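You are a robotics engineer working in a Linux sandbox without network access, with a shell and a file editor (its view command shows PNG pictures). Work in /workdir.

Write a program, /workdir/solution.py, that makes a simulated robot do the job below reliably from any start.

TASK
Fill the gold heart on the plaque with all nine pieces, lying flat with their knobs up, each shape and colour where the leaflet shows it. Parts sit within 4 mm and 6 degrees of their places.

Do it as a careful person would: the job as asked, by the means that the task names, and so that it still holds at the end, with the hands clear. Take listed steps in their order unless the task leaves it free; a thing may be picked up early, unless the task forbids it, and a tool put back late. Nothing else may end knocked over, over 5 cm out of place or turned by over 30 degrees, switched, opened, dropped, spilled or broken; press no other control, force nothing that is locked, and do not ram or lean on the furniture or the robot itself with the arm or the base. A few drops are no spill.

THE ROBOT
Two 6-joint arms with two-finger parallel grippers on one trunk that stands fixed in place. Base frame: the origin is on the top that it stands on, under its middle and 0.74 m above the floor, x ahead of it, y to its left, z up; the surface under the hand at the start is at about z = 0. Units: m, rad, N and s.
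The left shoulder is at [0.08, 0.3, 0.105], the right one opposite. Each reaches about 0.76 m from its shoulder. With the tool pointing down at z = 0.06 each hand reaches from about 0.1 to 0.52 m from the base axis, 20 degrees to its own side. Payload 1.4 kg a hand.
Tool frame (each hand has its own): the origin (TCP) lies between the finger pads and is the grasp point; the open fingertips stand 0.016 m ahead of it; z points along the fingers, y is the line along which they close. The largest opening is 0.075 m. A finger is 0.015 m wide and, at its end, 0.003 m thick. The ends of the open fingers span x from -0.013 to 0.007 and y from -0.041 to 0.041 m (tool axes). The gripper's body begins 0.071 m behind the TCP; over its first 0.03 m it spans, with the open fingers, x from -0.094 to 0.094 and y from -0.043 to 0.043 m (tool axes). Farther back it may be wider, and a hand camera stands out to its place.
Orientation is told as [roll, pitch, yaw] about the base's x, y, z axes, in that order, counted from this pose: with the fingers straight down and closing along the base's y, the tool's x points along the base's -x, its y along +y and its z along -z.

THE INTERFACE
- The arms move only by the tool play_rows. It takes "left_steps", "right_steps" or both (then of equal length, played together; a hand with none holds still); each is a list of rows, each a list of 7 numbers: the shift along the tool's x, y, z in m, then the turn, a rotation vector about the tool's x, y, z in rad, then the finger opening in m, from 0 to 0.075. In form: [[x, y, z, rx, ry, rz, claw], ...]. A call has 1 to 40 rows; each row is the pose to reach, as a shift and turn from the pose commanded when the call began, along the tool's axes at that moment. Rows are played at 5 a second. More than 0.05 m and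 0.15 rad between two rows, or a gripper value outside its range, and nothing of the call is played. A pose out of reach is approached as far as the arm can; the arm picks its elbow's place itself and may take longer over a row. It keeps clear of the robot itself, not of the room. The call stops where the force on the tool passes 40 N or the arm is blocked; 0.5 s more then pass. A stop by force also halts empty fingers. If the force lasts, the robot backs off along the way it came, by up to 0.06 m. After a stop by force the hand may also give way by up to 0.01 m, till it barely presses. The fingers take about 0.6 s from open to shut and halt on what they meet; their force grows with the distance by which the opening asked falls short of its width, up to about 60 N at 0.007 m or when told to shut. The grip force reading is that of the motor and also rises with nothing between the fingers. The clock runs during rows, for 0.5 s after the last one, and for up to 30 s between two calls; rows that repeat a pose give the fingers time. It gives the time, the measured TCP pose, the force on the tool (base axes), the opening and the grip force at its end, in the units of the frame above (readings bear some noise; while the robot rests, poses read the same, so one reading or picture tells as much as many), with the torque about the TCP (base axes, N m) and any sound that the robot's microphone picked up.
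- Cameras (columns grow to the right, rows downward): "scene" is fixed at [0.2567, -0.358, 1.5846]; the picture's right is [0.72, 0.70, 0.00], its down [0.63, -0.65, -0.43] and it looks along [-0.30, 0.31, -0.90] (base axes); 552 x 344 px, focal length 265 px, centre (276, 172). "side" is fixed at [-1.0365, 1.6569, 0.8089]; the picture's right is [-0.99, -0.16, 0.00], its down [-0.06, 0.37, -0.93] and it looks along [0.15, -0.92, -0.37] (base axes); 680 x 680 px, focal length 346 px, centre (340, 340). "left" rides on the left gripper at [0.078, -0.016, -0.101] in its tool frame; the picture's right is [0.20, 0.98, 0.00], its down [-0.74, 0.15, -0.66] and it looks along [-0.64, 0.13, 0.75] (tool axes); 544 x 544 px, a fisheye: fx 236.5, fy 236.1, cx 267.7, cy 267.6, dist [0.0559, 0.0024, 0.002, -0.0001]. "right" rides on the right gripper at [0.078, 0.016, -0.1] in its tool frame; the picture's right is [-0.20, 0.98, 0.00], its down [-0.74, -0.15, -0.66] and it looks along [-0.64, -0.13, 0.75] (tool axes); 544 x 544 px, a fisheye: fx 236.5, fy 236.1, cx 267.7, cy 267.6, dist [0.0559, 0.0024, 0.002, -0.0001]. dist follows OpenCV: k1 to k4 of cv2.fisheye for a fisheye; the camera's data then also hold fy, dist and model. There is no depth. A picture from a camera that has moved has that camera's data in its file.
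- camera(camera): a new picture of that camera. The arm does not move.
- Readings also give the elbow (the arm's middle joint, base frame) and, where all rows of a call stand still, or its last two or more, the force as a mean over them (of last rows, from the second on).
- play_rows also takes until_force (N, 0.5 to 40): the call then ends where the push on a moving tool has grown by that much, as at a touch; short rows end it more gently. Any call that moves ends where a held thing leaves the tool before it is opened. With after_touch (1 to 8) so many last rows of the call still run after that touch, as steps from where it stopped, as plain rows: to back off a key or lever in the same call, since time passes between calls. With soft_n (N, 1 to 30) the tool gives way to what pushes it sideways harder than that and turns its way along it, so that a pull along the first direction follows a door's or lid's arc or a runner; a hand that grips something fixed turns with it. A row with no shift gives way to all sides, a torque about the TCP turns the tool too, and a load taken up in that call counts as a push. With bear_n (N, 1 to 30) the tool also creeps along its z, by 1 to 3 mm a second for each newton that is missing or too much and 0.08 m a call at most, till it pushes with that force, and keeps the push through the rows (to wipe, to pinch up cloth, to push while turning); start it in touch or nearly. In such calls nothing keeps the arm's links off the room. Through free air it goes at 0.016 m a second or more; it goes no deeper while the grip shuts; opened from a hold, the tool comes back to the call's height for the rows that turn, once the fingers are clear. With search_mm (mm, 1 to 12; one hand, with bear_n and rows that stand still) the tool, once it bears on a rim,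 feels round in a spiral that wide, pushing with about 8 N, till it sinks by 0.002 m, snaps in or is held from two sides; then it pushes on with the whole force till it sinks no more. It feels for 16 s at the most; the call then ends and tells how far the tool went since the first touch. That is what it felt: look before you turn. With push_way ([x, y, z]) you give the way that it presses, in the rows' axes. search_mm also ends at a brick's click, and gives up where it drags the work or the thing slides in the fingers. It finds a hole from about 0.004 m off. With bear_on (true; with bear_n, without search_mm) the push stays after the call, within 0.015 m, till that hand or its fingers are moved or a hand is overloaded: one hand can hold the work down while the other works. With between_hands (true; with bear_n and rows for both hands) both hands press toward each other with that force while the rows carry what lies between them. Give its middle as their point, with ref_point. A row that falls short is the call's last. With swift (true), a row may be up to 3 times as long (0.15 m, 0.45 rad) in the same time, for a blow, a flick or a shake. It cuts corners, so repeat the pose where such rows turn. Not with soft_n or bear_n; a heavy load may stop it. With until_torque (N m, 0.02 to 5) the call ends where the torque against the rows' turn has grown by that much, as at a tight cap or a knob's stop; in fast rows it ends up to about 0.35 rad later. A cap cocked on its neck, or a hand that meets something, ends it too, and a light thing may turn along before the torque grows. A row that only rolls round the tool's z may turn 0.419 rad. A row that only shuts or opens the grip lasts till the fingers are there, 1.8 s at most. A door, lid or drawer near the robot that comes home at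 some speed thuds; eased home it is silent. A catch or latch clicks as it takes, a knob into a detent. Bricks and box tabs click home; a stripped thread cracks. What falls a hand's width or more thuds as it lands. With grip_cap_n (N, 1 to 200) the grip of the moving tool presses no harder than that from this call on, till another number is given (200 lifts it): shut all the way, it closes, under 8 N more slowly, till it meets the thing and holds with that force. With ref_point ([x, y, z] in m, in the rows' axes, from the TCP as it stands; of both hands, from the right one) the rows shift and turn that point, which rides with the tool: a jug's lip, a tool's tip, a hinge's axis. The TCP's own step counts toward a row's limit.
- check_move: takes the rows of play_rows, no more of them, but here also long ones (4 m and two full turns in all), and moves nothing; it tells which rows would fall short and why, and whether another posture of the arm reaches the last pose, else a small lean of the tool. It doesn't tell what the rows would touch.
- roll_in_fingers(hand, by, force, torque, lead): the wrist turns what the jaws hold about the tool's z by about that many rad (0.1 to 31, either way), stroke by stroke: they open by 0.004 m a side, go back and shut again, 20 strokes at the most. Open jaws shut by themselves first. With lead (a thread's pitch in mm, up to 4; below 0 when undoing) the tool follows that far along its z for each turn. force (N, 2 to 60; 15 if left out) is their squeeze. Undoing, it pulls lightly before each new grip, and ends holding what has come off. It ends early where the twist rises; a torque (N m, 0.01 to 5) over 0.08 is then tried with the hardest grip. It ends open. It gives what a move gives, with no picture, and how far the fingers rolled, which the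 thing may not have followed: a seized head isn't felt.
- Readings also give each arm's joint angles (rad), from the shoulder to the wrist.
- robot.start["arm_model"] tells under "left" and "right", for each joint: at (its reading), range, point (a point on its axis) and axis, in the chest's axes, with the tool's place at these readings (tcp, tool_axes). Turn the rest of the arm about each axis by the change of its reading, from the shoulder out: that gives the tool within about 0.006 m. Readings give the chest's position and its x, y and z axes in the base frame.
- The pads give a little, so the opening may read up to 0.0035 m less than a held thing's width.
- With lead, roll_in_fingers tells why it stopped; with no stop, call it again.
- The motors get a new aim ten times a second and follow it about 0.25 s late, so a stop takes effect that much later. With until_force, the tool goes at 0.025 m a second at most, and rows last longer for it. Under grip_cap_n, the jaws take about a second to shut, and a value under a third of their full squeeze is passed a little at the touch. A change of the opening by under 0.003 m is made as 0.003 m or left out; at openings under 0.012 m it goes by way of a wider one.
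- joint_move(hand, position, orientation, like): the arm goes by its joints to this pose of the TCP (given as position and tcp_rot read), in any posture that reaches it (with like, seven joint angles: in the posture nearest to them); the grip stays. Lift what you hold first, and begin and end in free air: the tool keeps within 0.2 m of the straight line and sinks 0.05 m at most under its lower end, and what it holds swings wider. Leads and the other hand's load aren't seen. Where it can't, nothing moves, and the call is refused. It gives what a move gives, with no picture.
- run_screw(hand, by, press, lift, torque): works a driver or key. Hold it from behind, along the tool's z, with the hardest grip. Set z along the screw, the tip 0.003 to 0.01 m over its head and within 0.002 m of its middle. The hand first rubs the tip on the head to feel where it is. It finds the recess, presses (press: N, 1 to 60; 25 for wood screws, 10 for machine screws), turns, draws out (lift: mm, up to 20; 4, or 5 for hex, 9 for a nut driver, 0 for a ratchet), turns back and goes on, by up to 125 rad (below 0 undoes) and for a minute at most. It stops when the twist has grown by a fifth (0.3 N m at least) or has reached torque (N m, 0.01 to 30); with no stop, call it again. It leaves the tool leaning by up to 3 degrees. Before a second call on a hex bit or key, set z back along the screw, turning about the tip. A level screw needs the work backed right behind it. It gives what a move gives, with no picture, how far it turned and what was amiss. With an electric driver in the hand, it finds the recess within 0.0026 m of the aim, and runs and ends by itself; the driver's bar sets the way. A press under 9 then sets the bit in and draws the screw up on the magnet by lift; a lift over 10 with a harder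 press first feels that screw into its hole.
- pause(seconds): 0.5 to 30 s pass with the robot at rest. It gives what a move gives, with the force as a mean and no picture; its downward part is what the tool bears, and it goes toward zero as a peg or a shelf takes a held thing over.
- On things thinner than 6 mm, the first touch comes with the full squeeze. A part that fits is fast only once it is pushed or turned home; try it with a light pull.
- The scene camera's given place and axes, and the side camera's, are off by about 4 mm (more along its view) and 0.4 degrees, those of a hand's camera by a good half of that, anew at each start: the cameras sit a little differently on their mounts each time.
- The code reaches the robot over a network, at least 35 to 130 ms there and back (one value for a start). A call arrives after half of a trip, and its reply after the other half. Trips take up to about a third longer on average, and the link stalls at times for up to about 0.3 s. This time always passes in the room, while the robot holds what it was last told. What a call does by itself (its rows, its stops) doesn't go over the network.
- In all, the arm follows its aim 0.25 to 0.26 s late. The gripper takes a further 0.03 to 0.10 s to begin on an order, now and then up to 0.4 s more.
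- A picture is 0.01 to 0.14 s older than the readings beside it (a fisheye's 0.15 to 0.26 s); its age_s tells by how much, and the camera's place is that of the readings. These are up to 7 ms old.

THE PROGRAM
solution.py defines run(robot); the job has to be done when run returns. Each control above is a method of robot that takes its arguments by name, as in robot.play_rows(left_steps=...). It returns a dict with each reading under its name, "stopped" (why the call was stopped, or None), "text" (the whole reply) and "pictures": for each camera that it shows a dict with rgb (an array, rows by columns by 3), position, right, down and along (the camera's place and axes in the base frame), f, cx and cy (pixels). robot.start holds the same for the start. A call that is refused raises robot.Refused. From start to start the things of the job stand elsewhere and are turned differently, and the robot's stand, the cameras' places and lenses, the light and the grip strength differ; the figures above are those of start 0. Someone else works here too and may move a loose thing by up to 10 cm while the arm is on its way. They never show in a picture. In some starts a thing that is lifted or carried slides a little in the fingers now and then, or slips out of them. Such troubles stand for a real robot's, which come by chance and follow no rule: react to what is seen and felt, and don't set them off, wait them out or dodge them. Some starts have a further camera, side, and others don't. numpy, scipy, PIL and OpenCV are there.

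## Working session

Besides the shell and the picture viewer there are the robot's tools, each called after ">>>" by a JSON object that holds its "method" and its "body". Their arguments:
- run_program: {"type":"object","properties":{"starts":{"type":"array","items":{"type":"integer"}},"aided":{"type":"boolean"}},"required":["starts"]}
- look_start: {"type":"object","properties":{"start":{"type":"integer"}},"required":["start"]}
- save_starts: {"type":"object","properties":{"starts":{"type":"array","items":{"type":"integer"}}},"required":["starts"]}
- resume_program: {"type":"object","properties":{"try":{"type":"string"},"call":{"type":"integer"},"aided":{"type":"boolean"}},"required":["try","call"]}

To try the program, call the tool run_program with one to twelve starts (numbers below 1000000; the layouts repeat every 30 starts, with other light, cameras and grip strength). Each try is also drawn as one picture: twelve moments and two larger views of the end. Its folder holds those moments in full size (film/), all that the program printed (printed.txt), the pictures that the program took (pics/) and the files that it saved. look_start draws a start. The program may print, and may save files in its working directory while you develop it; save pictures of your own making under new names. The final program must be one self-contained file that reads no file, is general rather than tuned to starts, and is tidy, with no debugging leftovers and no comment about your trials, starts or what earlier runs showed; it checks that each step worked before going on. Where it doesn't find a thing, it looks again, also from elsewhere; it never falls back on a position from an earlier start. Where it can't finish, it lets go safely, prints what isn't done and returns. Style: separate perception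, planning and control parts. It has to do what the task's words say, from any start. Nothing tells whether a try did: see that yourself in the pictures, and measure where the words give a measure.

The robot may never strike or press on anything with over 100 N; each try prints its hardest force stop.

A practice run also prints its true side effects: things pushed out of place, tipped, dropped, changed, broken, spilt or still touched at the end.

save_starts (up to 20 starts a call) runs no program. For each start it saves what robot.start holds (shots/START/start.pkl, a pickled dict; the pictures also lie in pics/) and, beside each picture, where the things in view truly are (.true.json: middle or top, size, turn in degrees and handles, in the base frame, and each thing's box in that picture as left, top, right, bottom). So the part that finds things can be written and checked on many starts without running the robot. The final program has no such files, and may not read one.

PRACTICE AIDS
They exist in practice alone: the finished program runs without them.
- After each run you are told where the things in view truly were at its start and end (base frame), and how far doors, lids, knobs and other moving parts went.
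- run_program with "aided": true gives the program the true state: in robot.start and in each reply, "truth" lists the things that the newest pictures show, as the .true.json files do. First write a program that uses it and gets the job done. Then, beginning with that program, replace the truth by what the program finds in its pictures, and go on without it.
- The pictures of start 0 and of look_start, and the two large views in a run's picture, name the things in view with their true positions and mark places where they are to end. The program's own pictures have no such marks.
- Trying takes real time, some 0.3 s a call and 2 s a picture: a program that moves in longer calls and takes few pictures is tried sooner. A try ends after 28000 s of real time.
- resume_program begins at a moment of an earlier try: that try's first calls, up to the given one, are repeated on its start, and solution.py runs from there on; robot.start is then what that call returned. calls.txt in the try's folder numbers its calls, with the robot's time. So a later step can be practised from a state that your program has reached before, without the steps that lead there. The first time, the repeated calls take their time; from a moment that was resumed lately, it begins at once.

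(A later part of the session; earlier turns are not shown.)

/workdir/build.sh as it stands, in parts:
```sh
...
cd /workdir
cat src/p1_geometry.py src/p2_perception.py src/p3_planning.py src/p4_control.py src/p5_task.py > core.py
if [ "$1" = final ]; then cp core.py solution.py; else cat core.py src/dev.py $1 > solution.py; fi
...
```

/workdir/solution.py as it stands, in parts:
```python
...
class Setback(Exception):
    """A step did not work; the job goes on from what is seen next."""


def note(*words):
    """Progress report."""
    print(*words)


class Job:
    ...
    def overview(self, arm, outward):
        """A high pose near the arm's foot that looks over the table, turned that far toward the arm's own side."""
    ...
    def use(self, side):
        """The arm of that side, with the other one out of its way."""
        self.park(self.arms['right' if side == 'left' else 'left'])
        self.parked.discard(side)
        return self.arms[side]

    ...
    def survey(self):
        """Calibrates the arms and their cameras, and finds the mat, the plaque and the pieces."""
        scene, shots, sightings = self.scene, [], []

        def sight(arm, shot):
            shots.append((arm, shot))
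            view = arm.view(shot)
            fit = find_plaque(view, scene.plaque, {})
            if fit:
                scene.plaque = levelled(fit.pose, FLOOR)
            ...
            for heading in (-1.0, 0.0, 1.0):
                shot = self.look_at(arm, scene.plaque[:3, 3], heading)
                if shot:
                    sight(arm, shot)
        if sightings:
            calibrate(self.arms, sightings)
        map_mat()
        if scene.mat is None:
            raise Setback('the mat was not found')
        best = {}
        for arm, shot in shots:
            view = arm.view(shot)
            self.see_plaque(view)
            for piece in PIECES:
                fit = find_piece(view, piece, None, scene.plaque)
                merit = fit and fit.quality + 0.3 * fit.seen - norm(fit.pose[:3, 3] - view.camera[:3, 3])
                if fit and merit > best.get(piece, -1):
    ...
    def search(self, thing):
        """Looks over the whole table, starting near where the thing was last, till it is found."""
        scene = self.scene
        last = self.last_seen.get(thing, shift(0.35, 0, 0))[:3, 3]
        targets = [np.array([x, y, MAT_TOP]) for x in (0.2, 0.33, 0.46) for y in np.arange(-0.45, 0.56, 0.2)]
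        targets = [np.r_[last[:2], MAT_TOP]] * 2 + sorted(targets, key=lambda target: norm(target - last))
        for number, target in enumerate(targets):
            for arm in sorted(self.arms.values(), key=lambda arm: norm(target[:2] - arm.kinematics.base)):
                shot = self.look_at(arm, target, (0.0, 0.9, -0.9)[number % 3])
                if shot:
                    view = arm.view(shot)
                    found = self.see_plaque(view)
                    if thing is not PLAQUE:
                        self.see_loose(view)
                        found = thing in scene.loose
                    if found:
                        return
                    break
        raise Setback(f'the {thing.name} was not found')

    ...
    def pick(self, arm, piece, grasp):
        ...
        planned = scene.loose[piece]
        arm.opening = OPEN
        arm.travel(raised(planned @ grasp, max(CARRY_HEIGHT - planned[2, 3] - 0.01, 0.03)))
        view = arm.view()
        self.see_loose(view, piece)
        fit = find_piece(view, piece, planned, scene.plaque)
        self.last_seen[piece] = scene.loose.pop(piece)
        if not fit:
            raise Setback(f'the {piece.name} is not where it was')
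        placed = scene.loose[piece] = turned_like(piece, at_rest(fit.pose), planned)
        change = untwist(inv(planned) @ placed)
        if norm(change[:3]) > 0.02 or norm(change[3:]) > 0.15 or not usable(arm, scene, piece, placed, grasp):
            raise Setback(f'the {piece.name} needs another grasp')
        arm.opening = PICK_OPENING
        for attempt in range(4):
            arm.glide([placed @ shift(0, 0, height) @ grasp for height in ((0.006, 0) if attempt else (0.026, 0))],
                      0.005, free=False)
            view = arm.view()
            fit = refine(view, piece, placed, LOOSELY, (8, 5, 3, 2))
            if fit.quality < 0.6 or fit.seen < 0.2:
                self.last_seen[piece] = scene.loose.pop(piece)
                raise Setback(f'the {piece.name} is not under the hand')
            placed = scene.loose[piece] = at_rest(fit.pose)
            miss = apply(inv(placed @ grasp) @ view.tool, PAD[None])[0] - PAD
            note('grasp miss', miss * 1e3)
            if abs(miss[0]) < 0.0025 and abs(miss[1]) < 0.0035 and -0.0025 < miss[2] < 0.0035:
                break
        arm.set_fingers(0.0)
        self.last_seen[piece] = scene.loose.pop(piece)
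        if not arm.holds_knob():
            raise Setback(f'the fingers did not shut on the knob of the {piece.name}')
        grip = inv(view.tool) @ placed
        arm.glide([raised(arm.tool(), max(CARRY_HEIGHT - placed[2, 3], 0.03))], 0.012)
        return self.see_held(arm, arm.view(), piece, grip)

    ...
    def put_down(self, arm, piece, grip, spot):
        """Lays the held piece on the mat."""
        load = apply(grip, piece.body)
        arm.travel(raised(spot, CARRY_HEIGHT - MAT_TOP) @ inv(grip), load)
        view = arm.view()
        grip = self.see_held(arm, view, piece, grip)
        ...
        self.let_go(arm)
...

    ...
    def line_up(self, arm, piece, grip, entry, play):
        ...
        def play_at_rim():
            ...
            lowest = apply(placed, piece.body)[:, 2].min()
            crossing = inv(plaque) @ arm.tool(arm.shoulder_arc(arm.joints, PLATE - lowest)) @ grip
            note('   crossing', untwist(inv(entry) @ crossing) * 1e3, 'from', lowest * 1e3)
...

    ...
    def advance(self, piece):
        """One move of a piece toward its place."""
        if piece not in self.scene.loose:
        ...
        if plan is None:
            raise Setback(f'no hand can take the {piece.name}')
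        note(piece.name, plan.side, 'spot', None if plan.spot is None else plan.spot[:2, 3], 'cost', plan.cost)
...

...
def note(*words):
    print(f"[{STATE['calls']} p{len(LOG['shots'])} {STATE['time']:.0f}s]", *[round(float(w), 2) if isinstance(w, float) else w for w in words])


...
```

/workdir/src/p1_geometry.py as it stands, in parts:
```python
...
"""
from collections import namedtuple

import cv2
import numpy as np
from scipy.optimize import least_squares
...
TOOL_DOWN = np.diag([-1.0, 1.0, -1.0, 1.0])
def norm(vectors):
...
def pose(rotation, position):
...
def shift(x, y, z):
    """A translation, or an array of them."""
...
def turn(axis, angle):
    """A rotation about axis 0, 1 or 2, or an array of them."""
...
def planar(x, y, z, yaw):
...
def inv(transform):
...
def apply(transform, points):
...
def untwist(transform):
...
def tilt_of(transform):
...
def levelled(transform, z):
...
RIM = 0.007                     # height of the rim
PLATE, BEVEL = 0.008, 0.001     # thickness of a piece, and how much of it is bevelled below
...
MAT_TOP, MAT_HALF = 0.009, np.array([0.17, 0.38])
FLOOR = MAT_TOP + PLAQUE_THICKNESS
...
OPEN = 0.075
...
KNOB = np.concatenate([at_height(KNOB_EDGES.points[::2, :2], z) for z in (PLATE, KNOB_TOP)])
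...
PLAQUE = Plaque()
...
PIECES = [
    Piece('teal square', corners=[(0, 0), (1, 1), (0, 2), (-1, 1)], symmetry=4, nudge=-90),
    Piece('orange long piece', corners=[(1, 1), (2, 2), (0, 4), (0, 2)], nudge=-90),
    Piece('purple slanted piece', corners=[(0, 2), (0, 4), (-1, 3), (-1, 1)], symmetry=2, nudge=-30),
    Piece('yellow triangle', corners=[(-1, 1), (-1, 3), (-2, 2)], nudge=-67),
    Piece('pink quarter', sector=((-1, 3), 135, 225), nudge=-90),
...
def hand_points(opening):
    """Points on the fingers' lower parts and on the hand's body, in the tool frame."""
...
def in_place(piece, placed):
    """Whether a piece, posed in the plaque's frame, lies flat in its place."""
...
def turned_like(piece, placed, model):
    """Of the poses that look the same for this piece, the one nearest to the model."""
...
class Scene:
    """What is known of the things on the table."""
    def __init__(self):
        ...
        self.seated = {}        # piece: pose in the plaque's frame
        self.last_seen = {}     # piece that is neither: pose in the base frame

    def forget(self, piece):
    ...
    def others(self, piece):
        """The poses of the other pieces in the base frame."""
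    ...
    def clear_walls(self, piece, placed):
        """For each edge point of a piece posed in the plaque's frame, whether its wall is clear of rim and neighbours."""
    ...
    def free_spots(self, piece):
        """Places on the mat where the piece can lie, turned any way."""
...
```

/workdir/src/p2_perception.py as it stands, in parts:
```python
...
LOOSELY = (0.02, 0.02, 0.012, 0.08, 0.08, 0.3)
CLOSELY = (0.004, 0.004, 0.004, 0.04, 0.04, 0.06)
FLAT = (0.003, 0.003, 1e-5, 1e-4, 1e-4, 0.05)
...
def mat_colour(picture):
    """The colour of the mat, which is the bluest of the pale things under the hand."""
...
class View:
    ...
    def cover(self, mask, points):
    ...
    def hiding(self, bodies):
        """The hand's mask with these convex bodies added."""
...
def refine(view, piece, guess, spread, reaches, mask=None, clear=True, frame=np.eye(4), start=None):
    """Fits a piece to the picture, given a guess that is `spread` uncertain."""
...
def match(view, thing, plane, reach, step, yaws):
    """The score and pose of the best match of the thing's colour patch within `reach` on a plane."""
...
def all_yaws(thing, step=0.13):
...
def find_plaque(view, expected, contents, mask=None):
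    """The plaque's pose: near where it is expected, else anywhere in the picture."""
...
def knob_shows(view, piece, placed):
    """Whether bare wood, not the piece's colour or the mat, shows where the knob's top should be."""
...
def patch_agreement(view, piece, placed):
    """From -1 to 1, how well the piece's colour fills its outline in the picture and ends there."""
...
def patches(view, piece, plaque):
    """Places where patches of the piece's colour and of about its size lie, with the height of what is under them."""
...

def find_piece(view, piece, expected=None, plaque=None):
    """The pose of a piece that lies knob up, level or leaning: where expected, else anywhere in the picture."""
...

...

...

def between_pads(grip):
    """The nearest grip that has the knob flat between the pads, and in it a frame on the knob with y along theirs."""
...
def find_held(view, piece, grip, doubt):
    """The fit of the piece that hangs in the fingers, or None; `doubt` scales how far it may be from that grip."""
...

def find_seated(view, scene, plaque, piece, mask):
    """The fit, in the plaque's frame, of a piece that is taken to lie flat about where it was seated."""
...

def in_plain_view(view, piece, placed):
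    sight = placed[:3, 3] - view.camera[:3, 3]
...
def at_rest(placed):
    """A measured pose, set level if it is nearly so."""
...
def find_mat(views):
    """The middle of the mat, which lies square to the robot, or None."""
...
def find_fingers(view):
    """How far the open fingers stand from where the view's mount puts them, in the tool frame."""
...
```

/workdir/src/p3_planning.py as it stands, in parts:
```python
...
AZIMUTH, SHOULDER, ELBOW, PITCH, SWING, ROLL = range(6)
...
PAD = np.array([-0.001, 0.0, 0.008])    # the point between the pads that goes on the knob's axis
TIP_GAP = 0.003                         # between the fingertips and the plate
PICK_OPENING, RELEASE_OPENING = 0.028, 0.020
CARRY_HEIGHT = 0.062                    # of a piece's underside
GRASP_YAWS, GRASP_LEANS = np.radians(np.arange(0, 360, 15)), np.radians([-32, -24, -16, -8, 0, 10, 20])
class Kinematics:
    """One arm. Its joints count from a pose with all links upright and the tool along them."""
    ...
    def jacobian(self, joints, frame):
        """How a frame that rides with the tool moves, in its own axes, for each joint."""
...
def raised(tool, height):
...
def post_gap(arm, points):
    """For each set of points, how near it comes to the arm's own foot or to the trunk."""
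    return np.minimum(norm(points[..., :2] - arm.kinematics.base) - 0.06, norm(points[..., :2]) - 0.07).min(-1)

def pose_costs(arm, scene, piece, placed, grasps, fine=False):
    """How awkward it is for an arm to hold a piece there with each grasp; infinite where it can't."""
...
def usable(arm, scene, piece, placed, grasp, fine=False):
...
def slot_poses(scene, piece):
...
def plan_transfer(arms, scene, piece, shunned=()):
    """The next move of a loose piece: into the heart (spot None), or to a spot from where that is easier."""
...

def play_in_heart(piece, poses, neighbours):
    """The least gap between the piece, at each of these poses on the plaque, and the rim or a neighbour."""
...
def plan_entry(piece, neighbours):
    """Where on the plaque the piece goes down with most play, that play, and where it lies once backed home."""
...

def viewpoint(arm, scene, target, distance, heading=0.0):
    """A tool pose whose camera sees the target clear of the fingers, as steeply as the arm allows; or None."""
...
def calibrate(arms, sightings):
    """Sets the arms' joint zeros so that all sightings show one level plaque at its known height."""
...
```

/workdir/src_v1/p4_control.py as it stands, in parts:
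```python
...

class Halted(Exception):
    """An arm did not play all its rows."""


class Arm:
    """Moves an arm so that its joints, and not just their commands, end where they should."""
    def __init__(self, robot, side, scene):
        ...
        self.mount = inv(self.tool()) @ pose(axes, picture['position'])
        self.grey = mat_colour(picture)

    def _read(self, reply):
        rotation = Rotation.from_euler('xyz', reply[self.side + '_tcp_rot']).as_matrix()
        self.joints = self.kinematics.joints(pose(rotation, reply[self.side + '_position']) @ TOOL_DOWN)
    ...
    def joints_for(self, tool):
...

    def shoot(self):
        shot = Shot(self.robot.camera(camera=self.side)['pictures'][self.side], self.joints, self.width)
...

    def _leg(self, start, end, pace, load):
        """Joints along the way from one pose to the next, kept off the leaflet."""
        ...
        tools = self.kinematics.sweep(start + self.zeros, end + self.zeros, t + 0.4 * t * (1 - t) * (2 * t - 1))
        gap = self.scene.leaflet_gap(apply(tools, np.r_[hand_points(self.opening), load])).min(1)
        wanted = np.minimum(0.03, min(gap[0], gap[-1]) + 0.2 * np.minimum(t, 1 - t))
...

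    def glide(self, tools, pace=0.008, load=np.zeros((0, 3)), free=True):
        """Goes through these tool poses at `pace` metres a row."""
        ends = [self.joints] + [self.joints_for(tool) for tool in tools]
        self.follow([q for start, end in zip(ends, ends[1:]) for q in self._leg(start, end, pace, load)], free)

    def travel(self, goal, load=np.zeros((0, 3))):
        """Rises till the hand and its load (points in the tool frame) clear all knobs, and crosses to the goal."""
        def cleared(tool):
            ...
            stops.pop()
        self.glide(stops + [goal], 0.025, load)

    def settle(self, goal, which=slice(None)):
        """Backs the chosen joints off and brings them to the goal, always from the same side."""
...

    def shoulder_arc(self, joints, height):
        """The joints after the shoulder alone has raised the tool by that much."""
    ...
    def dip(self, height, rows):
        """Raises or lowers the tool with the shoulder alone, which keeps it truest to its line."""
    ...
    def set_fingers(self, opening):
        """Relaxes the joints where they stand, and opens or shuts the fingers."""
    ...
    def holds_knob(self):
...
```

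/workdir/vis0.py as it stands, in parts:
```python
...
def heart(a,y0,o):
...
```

```bash
cd /workdir && python3 - <<'E'
p=open('src/p2_perception.py').read()
a=p.index('def find_piece');b=p.index('def between_pads')
p=p[:a]+'''def refit(view, scene, piece, guess, spread, reaches):
    """Fits a piece that lies among the things of the scene."""
    if scene.plaque is None:
        return refine(view, piece, guess, spread, reaches)
    on_plaque = inv(scene.plaque) @ levelled(guess, FLOOR if guess[2, 3] < FLOOR + RIM else guess[2, 3])
    mask = view.hiding([apply(placed, KNOB) for other, placed in scene.others(piece).items()
                        if norm((placed - guess)[:3, 3]) < 0.08 and other in scene.seated])
    return refine(view, piece, guess, spread, reaches, mask, scene.clear_walls(piece, on_plaque))


def find_piece(view, scene, piece, expected=None):
    """The fit of a piece that lies knob up, level or leaning: where expected, else anywhere in the picture."""
    def fits(guesses, share):
        rough = [refit(view, scene, piece, guess, LOOSELY, (7, 5, 3)) for guess in guesses]
        fine = [refit(view, scene, piece, fit.pose, LOOSELY, (3, 2)) for fit in rough if fit.quality > 0.4]
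        fine = [fit._replace(quality=fit.quality * patch_agreement(view, piece, fit.pose)) for fit in fine]
        return [fit for fit in fine if fit.quality > 0.62 and fit.seen > share and -0.012 < fit.pose[2, 3] < 0.05
                and knob_shows(view, piece, fit.pose)]

    def leaning(spot):
        planes = [spot @ turn(2, way) @ turn(0, lean) @ turn(2, -way) for lean in (0.25, 0.5)
                  for way in np.arange(8) * np.pi / 4]
        matches = sorted((match(view, piece, plane, 0.02, 0.002, all_yaws(piece)) for plane in planes),
                         key=lambda m: -m[0])
        return [placed for _, placed in matches[:6]]

    found = fits([expected], 0.4) if expected is not None else []
    if not any(fit.quality > 0.85 for fit in found):
        for spot in patches(view, piece, scene.plaque):
            score, guess = match(view, piece, spot, 0.025, 0.0015, all_yaws(piece))
            if score > 0.35:
                level = fits([guess], 0.55)
                found += level if any(fit.quality > 0.85 for fit in level) else level + fits(leaning(spot), 0.62)
    return max(found, key=lambda fit: fit.quality - 0.1 * tilt_of(fit.pose), default=None)


'''+p[b:]
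a=p.index('def find_seated');b=p.index('def in_plain_view')
p=p[:a]+p[b:]
p=p.rstrip('\n')+'''


def update_plaque(scene, view, mask=None):
    """Gives the plaque's pose as this view has it, or None."""
    plaque = find_plaque(view, scene.plaque, scene.seated, mask)
    if plaque is not None:
        scene.plaque = levelled(plaque, FLOOR)
    return plaque


def update_loose(scene, view, pieces):
    """Notes the pieces that show, and forgets those that are no longer where they were."""
    for piece in pieces:
        if piece not in scene.seated:
            known = piece in scene.loose
            near = known and in_plain_view(view, piece, scene.loose[piece])
            fit = find_piece(view, scene, piece, scene.loose[piece] if near else None)
            if fit and (near or not known or in_plain_view(view, piece, fit.pose)):
                scene.loose[piece] = at_rest(fit.pose)
            elif near:
                scene.forget(piece)


def update_seated(scene, view, plaque, mask):
    """Measures the pieces in the heart anew; gives those that show flat in their places."""
    confirmed = set()
    for piece, placed in scene.seated.items():
        hidden = mask.copy()
        for other in scene.seated.keys() - {piece}:
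            view.cover(hidden, apply(plaque @ scene.seated[other], KNOB))
        fit = refine(view, piece, plaque @ placed, FLAT, (4, 3, 2), hidden, scene.clear_walls(piece, placed))
        note('      flat', piece.name, fit.quality, fit.seen, fit.knob, (untwist(inv(plaque @ piece.slot) @ fit.pose) * 1e3)[[0, 1, 5]])
        if fit.quality > 0.7 and fit.seen > 0.45 and fit.knob > 0.5 and in_place(piece, inv(plaque) @ fit.pose):
            scene.seated[piece] = levelled(inv(plaque) @ fit.pose, 0)
            confirmed.add(piece)
    return confirmed


'''
open('src/p2_perception.py','w').write(p)

p=open('src/p4_control.py').read()
p=p.replace("""        self.grey = mat_colour(picture)

""","""        self.grey = mat_colour(picture)
        self.piece = self.grip = None               # what it holds, and that piece's pose in the tool frame

""")
p=p.replace("""    def shoot(self):""","""    def carried(self, joints=None):
        return self.tool(joints) @ self.grip

    def outline(self):
        \"\"\"Points on the hand and its load, in the tool frame.\"\"\"
        points = hand_points(self.opening)
        return np.r_[points, apply(self.grip, self.piece.body)] if self.piece else points

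    def shoot(self):""")
p=p.replace("def _leg(self, start, end, pace, load):","def _leg(self, start, end, pace):")
p=p.replace("np.r_[hand_points(self.opening), load]","self.outline()")
p=p.replace("def glide(self, tools, pace=0.008, load=np.zeros((0, 3)), free=True):","def glide(self, tools, pace=0.008, free=True):")
p=p.replace("self._leg(start, end, pace, load)","self._leg(start, end, pace)")
p=p.replace("""def travel(self, goal, load=np.zeros((0, 3))):
        \"\"\"Rises till the hand and its load (points in the tool frame) clear all knobs, and crosses to the goal.\"\"\"""","""def travel(self, goal):
        \"\"\"Rises till the hand and its load clear all knobs, and crosses to the goal.\"\"\"""")
p=p.replace("self.glide(stops + [goal], 0.025, load)","self.glide(stops + [goal], 0.025)")
p=p.replace("""    def shoulder_arc(""","""    def wrist_for(self, move):
        \"\"\"The joints with which the wrist alone gives the held piece this shift and turn in its own plane.\"\"\"
        slope = self.kinematics.jacobian(self.joints + self.zeros, self.carried())
        return self.joints + np.r_[0, 0, 0, np.linalg.solve(slope[IN_PLANE, PITCH:], move[IN_PLANE])]

    def shoulder_arc(""")
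p=p.replace("""

class Halted""","""IN_PLANE = [0, 1, 5]


class Halted""")
open('src/p4_control.py','w').write(p)

p=open('src/p3_planning.py').read()
p=p.replace("PICK_OPENING, RELEASE_OPENING = 0.028, 0.020","PICK_OPENING, RELEASE_OPENING = 0.028, 0.022")
p=p.replace('''def play_in_heart(''','''def nearest_rest(arm, scene):
    """The nearest pose on the mat in which an arm can lay its piece down, or None."""
    here = arm.carried()
    spots = shift(*scene.free_spots(arm.piece).T)[:, None] @ turn(2, GRASP_YAWS)
    costs = pose_costs(arm, scene, arm.piece, spots, inv(arm.grip)) + 10 * norm(spots[..., :2, 3] - here[:2, 3])
    return spots[np.unravel_index(costs.argmin(), costs.shape)] if np.isfinite(costs).any() else None


def play_in_heart(''')
open('src/p3_planning.py','w').write(p)
E
cat > src/p5_task.py <<'E'
# ======================================================================================
# The job
# ======================================================================================

HOVER = 0.006           # above the pieces in the heart, for the last lining up
PRESS = 0.005           # how far below the floor the arm aims in seating a piece
NUDGE = 0.002           # how far beyond its corner
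FAR_LOOK, NEAR_LOOK = 0.235, 0.195
MOVES_PER_PIECE, ROUNDS = 7, 3


class Setback(Exception):
    """A step did not work; the job goes on from what is seen next."""


def note(*words):
    """Progress report."""


class Job:
    def __init__(self, robot):
        self.scene = Scene()
        self.arms = {side: Arm(robot, side, self.scene) for side in ('left', 'right')}
        self.parked = set()
        self.shunned = {piece: [] for piece in PIECES}      # grasps that failed: side and tool pose

    # ---- Looking around

    def park(self, arm):
        if arm.side not in self.parked:
            arm.opening = OPEN
            arm.travel(overview(arm, 0.3))
            self.parked.add(arm.side)

    def use(self, side):
        """The arm of that side, with the other one out of its way."""
        self.park(self.arms['right' if side == 'left' else 'left'])
        self.parked.discard(side)
        return self.arms[side]

    def look_at(self, arm, target, heading, distance):
        tool = viewpoint(arm, self.scene, target, distance, heading)
        if tool is None:
            return None
        self.use(arm.side)
        arm.opening = OPEN
        arm.travel(tool)
        return arm.shoot()

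    def nearest_arms(self, target):
        return sorted(self.arms.values(), key=lambda arm: norm(target[:2] - arm.kinematics.base))

    def survey(self):
        """Calibrates the arms and their cameras, and finds the mat, the plaque and the pieces."""
        scene, shots, sightings = self.scene, [], []

        def sight(arm, shot):
            shots.append((arm, shot))
            view = arm.view(shot)
            plaque = update_plaque(scene, view)
            if plaque is not None:
                sightings.append((arm.side, shot.joints, inv(view.tool) @ plaque))

        for arm in self.arms.values():
            taken = []
            for outward in (-0.75, -0.25, 0.3):
                arm.travel(overview(arm, outward))
                taken.append(arm.shoot())
            self.parked.add(arm.side)
            offsets = [offset for offset in (find_fingers(arm.view(shot)) for shot in taken) if offset is not None]
            if offsets:
                arm.mount = shift(*-np.median(offsets, 0)) @ arm.mount
            for shot in taken:
                sight(arm, shot)
        scene.mat = find_mat([arm.view(shot) for arm, shot in shots])
        if scene.plaque is None:
            self.search(PLAQUE)
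        for arm in self.arms.values():
            for heading in (-1.0, 0.0, 1.0):
                shot = self.look_at(arm, scene.plaque[:3, 3], heading, FAR_LOOK)
                if shot:
                    sight(arm, shot)
        if sightings:
            calibrate(self.arms, sightings)
        views = [arm.view(shot) for arm, shot in shots]
        scene.mat = find_mat(views)
        if scene.mat is None:
            raise Setback('the mat was not found')
        best = {}
        for view in views:
            update_plaque(scene, view)
            for piece in PIECES:
                fit = find_piece(view, scene, piece)
                merit = fit and fit.quality + 0.3 * fit.seen - norm(fit.pose[:3, 3] - view.camera[:3, 3])
                if fit and merit > best.get(piece, -1):
                    best[piece], scene.loose[piece] = merit, at_rest(fit.pose)

    def search(self, thing):
        """Looks over the whole table, starting where the thing was last, till it is found."""
        scene = self.scene
        last = scene.plaque if thing is PLAQUE else scene.last_seen.get(thing)
        last = np.r_[(0.35, 0) if last is None else last[:2, 3], MAT_TOP]
        targets = [np.array([x, y, MAT_TOP]) for x in (0.2, 0.33, 0.46) for y in np.arange(-0.45, 0.56, 0.2)]
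        for number, target in enumerate([last] * 3 + sorted(targets, key=lambda target: norm(target - last))):
            shots = ((arm, self.look_at(arm, target, (0.0, 0.9, -0.9)[number % 3], FAR_LOOK))
                     for arm in self.nearest_arms(target))
            view = next((arm.view(shot) for arm, shot in shots if shot), None)
            if view:
                plaque = update_plaque(scene, view)
                update_loose(scene, view, PIECES)
                if thing in scene.loose or thing is PLAQUE and plaque is not None:
                    return
        raise Setback(f'the {thing.name} was not found')

    def inspect(self, pieces, looks):
        """Looks at the heart from several sides. Of these pieces, each must show in its place that many times."""
        scene = self.scene
        wanted = dict.fromkeys(pieces, looks)
        target = np.mean([(scene.plaque @ piece.slot)[:3, 3] for piece in pieces], 0)
        arms = sorted(self.arms.values(), key=lambda arm: arm.side in self.parked)
        for arm, heading, distance in product(arms, (0.0, 1.2, -1.2), (NEAR_LOOK,)):
            shot = max(wanted.values()) > 0 and self.look_at(arm, target, heading, distance)
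            if shot:
                view = arm.view(shot)
                plaque = update_plaque(scene, view)
                if plaque is not None:
                    for piece in update_seated(scene, view, plaque, view.hidden) & wanted.keys():
                        wanted[piece] -= 1
        for piece, missing in wanted.items():
            if missing > 0:
                note('NOT CONFIRMED', piece.name)
                scene.forget(piece)

    # ---- Taking a piece

    def pick(self, arm, piece, grasp):
        """Takes the piece by its knob and lifts it."""
        scene = self.scene
        planned = scene.loose[piece]
        arm.opening = OPEN
        arm.travel(raised(planned @ grasp, max(CARRY_HEIGHT - planned[2, 3] - 0.01, 0.03)))
        view = arm.view()
        update_loose(scene, view, [other for other in PIECES if other is not piece])
        fit = find_piece(view, scene, piece, planned)
        if not fit:
            scene.forget(piece)
            raise Setback(f'the {piece.name} is not where it was')
        placed = scene.loose[piece] = turned_like(piece, at_rest(fit.pose), planned)
        change = untwist(inv(planned) @ placed)
        note('pick change', change * 1e3, fit.quality, fit.seen)
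        if norm(change[:3]) > 0.02 or norm(change[3:]) > 0.15 or not usable(arm, scene, piece, placed, grasp):
            raise Setback(f'the {piece.name} needs another grasp')
        self.shunned[piece].append((arm.side, placed @ grasp))
        arm.opening = PICK_OPENING
        for height in (0.026, 0.006, 0.006, 0.006):
            arm.glide([placed @ shift(0, 0, height) @ grasp, placed @ grasp], 0.005, free=False)
            view = arm.view()
            fit = refit(view, scene, piece, placed, CLOSELY, (8, 5, 3, 2))
            if fit.quality < 0.55 or fit.seen < 0.2:
                note(fit.quality, fit.seen)
                scene.forget(piece)
                raise Setback(f'the {piece.name} is not under the hand')
            placed = scene.loose[piece] = at_rest(fit.pose)
            miss = apply(inv(placed @ grasp) @ view.tool, PAD[None])[0] - PAD
            note('grasp miss', miss * 1e3, fit.quality, fit.seen)
            if abs(miss[0]) < 0.0025 and abs(miss[1]) < 0.0035 and abs(miss[2]) < 0.003:
                break
        arm.set_fingers(0.0)
        scene.forget(piece)
        arm.piece, arm.grip = piece, inv(view.tool) @ placed
        if not arm.holds_knob():
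            raise Setback(f'the fingers did not shut on the knob of the {piece.name}')
        arm.glide([raised(arm.tool(), max(CARRY_HEIGHT - placed[2, 3], 0.03))], 0.012)
        self.see_held(arm, arm.view(), 0.0)

    def see_held(self, arm, view, trust=0.15):
        """Checks the grip. It is measured anew where that fits the picture better by the share `trust`."""
        if not arm.holds_knob():
            raise Setback(f'the {arm.piece.name} has slipped out')
        kept = refine(view, arm.piece, view.tool @ arm.grip, (1e-6,) * 6, (2,))
        fit = find_held(view, arm.piece, arm.grip, 1.0) if kept.quality < 1 - trust else None
        note('      held', kept.quality, kept.seen, fit and fit.quality, fit and untwist(inv(view.tool @ arm.grip) @ fit.pose) * 1e3)
        if fit and fit.quality > kept.quality + trust:
            arm.grip = inv(view.tool) @ fit.pose

    # ---- Putting a piece down

    def let_go(self, arm):
        arm.set_fingers(RELEASE_OPENING)
        arm.piece = None
        arm.dip(0.02, 4)

    def put_down(self, arm, spot):
        """Lays the held piece on the mat."""
        piece = arm.piece
        arm.travel(raised(spot, CARRY_HEIGHT - MAT_TOP) @ inv(arm.grip))
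        self.see_held(arm, arm.view())
        arm.glide([raised(spot, height) @ inv(arm.grip) for height in (0.02, -PRESS)], 0.005, free=False)
        self.let_go(arm)
        self.scene.loose[piece] = spot

    def sight_over_heart(self, arm):
        """A new view, what the hand and its piece hide in it, and the plaque's pose there or None."""
        view = arm.view()
        self.see_held(arm, view)
        mask = view.hiding([apply(arm.carried(), body) for body in (arm.piece.body, KNOB)])
        return view, mask, update_plaque(self.scene, view, mask)

    def bring_over_heart(self, arm):
        """Carries the piece to above its place, following the plaque if that has moved."""
        scene, piece, height = self.scene, arm.piece, CARRY_HEIGHT
        for _ in range(5):
            costs = [pose_costs(arm, scene, piece, slot, inv(arm.grip)[None], True)[0]
                     for slot in slot_poses(scene, piece)]
            if not np.isfinite(min(costs)):
                break
            arm.grip = arm.grip @ turn(2, -2 * np.pi * np.argmin(costs) / piece.symmetry)
            over = raised(scene.plaque @ piece.slot, height - FLOOR)
            arm.travel(over @ inv(arm.grip))
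            view, mask, plaque = self.sight_over_heart(arm)
            if plaque is not None and norm((plaque @ piece.slot - over)[:2, 3]) < 0.015:
                update_seated(scene, view, plaque, mask)
                return plaque
            height = CARRY_HEIGHT + (0.05 if plaque is None else 0)
        raise Setback(f'the {piece.name} could not be brought over its place')

    def line_up(self, arm, entry, play):
        """Brings the piece to where a dip of the shoulder takes it cleanly into its hole; gives the plaque's pose."""
        def crossing():
            """The piece's pose on the plaque when a dip has brought it to the hole's mouth, and the depth of that dip."""
            above = apply(inv(plaque) @ arm.carried(), arm.piece.body)[:, 2].min() - PLATE
            return inv(plaque) @ arm.carried(arm.shoulder_arc(arm.joints, -above)), above

        def ready(share):
            placed, above = crossing()
            gap = play_in_heart(arm.piece, levelled(placed, 0), self.scene.seated)
            note('   crossing', untwist(inv(entry) @ placed) * 1e3, 'above', above * 1e3, 'gap', gap * 1e3)
            return above > 0.001 and tilt_of(placed) < 0.04 and norm((placed - entry)[:2, 3]) < 0.002 and gap > share

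        for look in range(7):
            plaque = self.sight_over_heart(arm)[2]
            if plaque is None:
                raise Setback('the plaque is out of sight')
            wanted = min(play - 0.0003, 0.6 * play) - 0.00005 * look
            if ready(wanted - 0.0001):
                break
            for _ in range(4):
                placed, above = crossing()
                if not 0.002 < above < 2 * HOVER or tilt_of(placed) > 0.03 or norm((placed - entry)[:2, 3]) > 0.005:
                    note('   whole arm')
                    arm.settle(arm.shoulder_arc(arm.joints_for(plaque @ raised(entry, PLATE) @ inv(arm.grip)), HOVER))
                else:
                    goal = arm.wrist_for(untwist(inv(placed) @ entry))
                    step = np.abs(goal - arm.joints) / (1, 1, 1, 0.001, 0.001, 0.004)
                    arm.settle(goal, step >= min(1, step.max()))
                if ready(wanted):
                    break
        return plaque

    def insert(self, arm):
        """Carries the held piece to its place in the heart, seats it, lets go and checks it."""
        scene, piece = self.scene, arm.piece
        plaque = self.bring_over_heart(arm)
        entry, play, home = plan_entry(piece, scene.seated)
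        note('entry', untwist(inv(piece.slot) @ entry) * 1e3, 'play', play * 1e3)
        arm.glide([plaque @ raised(entry, height) @ inv(arm.grip) for height in (0.028, PLATE + HOVER + 0.002)], 0.006)
        for _ in range(4):
            plaque = self.line_up(arm, entry, play)
            arm.dip(-(inv(plaque) @ arm.carried())[2, 3] - PRESS, 8)
            view = arm.view()
            seen = update_plaque(scene, view, view.hiding([apply(arm.carried(), body) for body in (piece.body, KNOB)]))
            placed = inv(plaque if seen is None else seen) @ arm.carried()
            note('down', untwist(inv(entry) @ placed) * 1e3, 'by readings', untwist(inv(plaque @ entry) @ arm.carried()) * 1e3)
            if placed[2, 3] < 0.0025:
                break
            arm.dip(PLATE + HOVER - placed[2, 3], 3)
        else:
            raise Setback(f'the {piece.name} does not go in')
        if piece.nudge is not None:
            goal = arm.wrist_for(untwist(inv(placed) @ shift(*NUDGE * piece.nudge, 0) @ home))
            arm.follow(np.linspace(arm.joints, goal, 5)[1:], free=False)
        self.let_go(arm)
        scene.seated[piece] = levelled(home, 0)
        arm.opening = OPEN
        arm.glide([raised(arm.tool(), 0.015)])
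        view = arm.view()
        plaque = update_plaque(scene, view)
        if plaque is None or piece not in update_seated(scene, view, plaque, view.hidden):
            self.inspect([piece], 1)

    # ---- The whole

    def advance(self, piece):
        """One move of a piece toward its place."""
        scene = self.scene
        if piece not in scene.loose:
            self.search(piece)
        plan = plan_transfer(self.arms, scene, piece, self.shunned[piece])
        if plan is None:
            scene.forget(piece)
            raise Setback(f'no hand can take the {piece.name}')
        note('=====', piece.name, plan.side, 'spot', None if plan.spot is None else plan.spot[:2, 3] * 1e3, 'cost', plan.cost)
        arm = self.use(plan.side)
        self.pick(arm, piece, plan.grasp)
        if plan.spot is None:
            self.insert(arm)
        else:
            self.put_down(arm, plan.spot)

    def free_hand(self, arm):
        """After a setback, lays down what the hand still holds and takes the fingers clear."""
        if arm.piece:
            self.scene.last_seen[arm.piece] = arm.carried()
            spot = nearest_rest(arm, self.scene) if arm.holds_knob() else None
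            with suppress(Setback, Halted):
                if spot is not None:
                    self.put_down(arm, spot)
        with suppress(Halted):
            if arm.piece and arm.holds_knob():
                arm.dip(MAT_TOP - arm.carried()[2, 3], 12)
        with suppress(Halted):
            if arm.piece:
                self.let_go(arm)

    def attempt(self, step, *arguments):
        try:
            step(*arguments)
        except (Setback, Halted) as trouble:
            note('SETBACK', trouble)
            for arm in self.arms.values():
                self.free_hand(arm)

    def run(self):
        scene = self.scene
        for _ in range(ROUNDS):
            if scene.mat is None or scene.plaque is None:
                self.attempt(self.survey)
                if scene.mat is None or scene.plaque is None:
                    continue
            for piece in PIECES:
                for _ in range(MOVES_PER_PIECE):
                    if piece not in scene.seated:
                        self.attempt(self.advance, piece)
            if scene.seated:
                self.attempt(self.inspect, list(scene.seated), 2)
            if len(scene.seated) == len(PIECES):
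                break
        for arm in self.arms.values():
            self.attempt(self.park, arm)
        missing = [piece.name for piece in PIECES if piece not in scene.seated]
        print('Not in place: ' + ', '.join(missing) if missing else 'All nine pieces lie in the heart.')


def run(robot):
    Job(robot).run()
E
python3 - <<'E'
p=open('/workdir/src/p3_planning.py').read()
p=p.replace('''def viewpoint(''','''def overview(arm, outward):
    """A high tool pose near the arm's foot that looks over the table, turned that far toward the arm's own side."""
    azimuth = outward * np.sign(arm.kinematics.base[1])
    return planar(*arm.kinematics.base, 0, azimuth) @ shift(0.26, 0, 0.2) @ turn(1, -0.5) @ TOOL_DOWN


def viewpoint(''')
open('/workdir/src/p3_planning.py','w').write(p)
p=open('/workdir/src/p1_geometry.py').read()
p=p.replace("from collections import namedtuple\n","from collections import namedtuple\nfrom contextlib import suppress\nfrom itertools import product\n")
open('/workdir/src/p1_geometry.py','w').write(p)
E
cat > src/dev.py <<'E'


# ---------------------------------------------------------------- development hooks
import pickle, time, traceback, base64, zlib
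np.set_printoptions(precision=1, suppress=True, linewidth=220)
LOG = dict(shots=[], moves=[], events=[], marks={})
STATE = dict(calls=0, truth=None, time=0, job=None)
BY = {p.name: p for p in PIECES}
RESUME = None
EXPERIMENT = None


class Spy:
    def __init__(self, robot):
        self._robot, self.start, self.Refused = robot, robot.start, robot.Refused

    def __getattr__(self, name):
        def call(**kw):
            reply = getattr(self._robot, name)(**kw)
            STATE['calls'] += 1
            STATE['time'] = reply.get('time_s', STATE['time'])
            if reply.get('truth'):
                STATE['truth'] = reply['truth']
            if reply.get('stopped'):
                note('STOPPED', reply['text'][:300].replace('\n', ' | '))
            return reply
        return call


def note(*words):
    print(f"[{STATE['calls']} p{len(LOG['shots'])} {STATE['time']:.0f}s]", *[round(float(w), 2) if isinstance(w, float) else w for w in words])


def named(d):
    return {p.name: t for p, t in d.items()}


def snapshot(job):
    s = job.scene
    arms = {}
    for side, arm in job.arms.items():
        arms[side] = {k: v for k, v in vars(arm).items() if k not in ('robot', 'scene', 'kinematics', 'piece')}
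        arms[side].update(kinematics=vars(arm.kinematics), piece=arm.piece and arm.piece.name)
    return pickle.dumps(dict(arms=arms, parked=job.parked, shunned=named(job.shunned), mat=s.mat, plaque=s.plaque,
                             loose=named(s.loose), seated=named(s.seated), last_seen=named(s.last_seen)))


def restore(robot, data):
    d = pickle.loads(data)
    job = Job.__new__(Job)
    s = job.scene = Scene()
    s.mat, s.plaque = d['mat'], d['plaque']
    s.loose, s.seated, s.last_seen, job.shunned = ({BY[n]: t for n, t in d[k].items()} for k in ('loose', 'seated', 'last_seen', 'shunned'))
    job.parked, job.arms = d['parked'], {}
    for side, a in d['arms'].items():
        arm = job.arms[side] = Arm.__new__(Arm)
        vars(arm).update(a)
        arm.kinematics = Kinematics.__new__(Kinematics)
        vars(arm.kinematics).update(a['kinematics'])
        arm.robot, arm.scene, arm.piece = robot, s, a['piece'] and BY[a['piece']]
    return job


def marked(name):
    inner = getattr(Job, name)

    def method(self, *a, **k):
        LOG['marks'][STATE['calls']] = snapshot(self)
        return inner(self, *a, **k)
    setattr(Job, name, method)


for _name in ('advance', 'insert', 'inspect', 'line_up'):
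    marked(_name)
_shoot, _follow = Arm.shoot, Arm.follow


def shoot(self):
    shot = _shoot(self)
    picture = dict(shot.picture)
    del picture['rgb']
    scene = self.scene
    LOG['shots'].append(dict(side=self.side, picture=picture, joints=shot.joints, opening=shot.opening, zeros=self.zeros, mount=self.mount,
                             grey=self.grey, truth=STATE['truth'], call=STATE['calls'], plaque=scene.plaque, mat=scene.mat,
                             loose=named(scene.loose), seated=named(scene.seated), piece=self.piece and self.piece.name, grip=self.grip))
    return shot


def follow(self, path, free=True):
    start, lag = self.joints, self.lag.copy()
    try:
        _follow(self, path, free)
    finally:
        LOG['moves'].append(dict(side=self.side, start=start, path=np.array(path), command=self.command, end=self.joints, lag=lag, free=free,
                                 call=STATE['calls'], width=self.width, opening=self.opening))


Arm.shoot, Arm.follow = shoot, follow


def run(robot):
    began = time.time()
    if RESUME:
        STATE['calls'] = RESUME[0]
        job = restore(Spy(robot), zlib.decompress(base64.b64decode(RESUME[1])))
    else:
        job = Job(Spy(robot))
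    try:
        EXPERIMENT(job) if EXPERIMENT else job.run()
    except Exception:
        print(traceback.format_exc())
    note('zeros', [arm.zeros * 1e3 for arm in job.arms.values()], 'real', time.time() - began, 'cpu', time.process_time())
    LOG['kin'] = {side: vars(arm.kinematics) for side, arm in job.arms.items()}
    pickle.dump(LOG, open('log.pkl', 'wb'))
E
cat > resume.py <<'E'
import pickle,glob,sys,base64,zlib,subprocess
d=glob.glob(f'/workdir/runs/{sys.argv[1]}*')[0];log=pickle.load(open(d+'/log.pkl','rb'))
if len(sys.argv)<3: print(sorted(log['marks']));sys.exit()
n=int(sys.argv[2])
extra=open(sys.argv[3]).read() if len(sys.argv)>3 else ''
open('extra.py','w').write(f"\nRESUME = ({n}, {base64.b64encode(zlib.compress(log['marks'][n]))!r})\n"+extra)
subprocess.run(['./build.sh','extra.py']);print(d,n)
E
./build.sh; python3 -m pyflakes solution.py 2>/dev/null | head
```

```text
1658 solution.py
```

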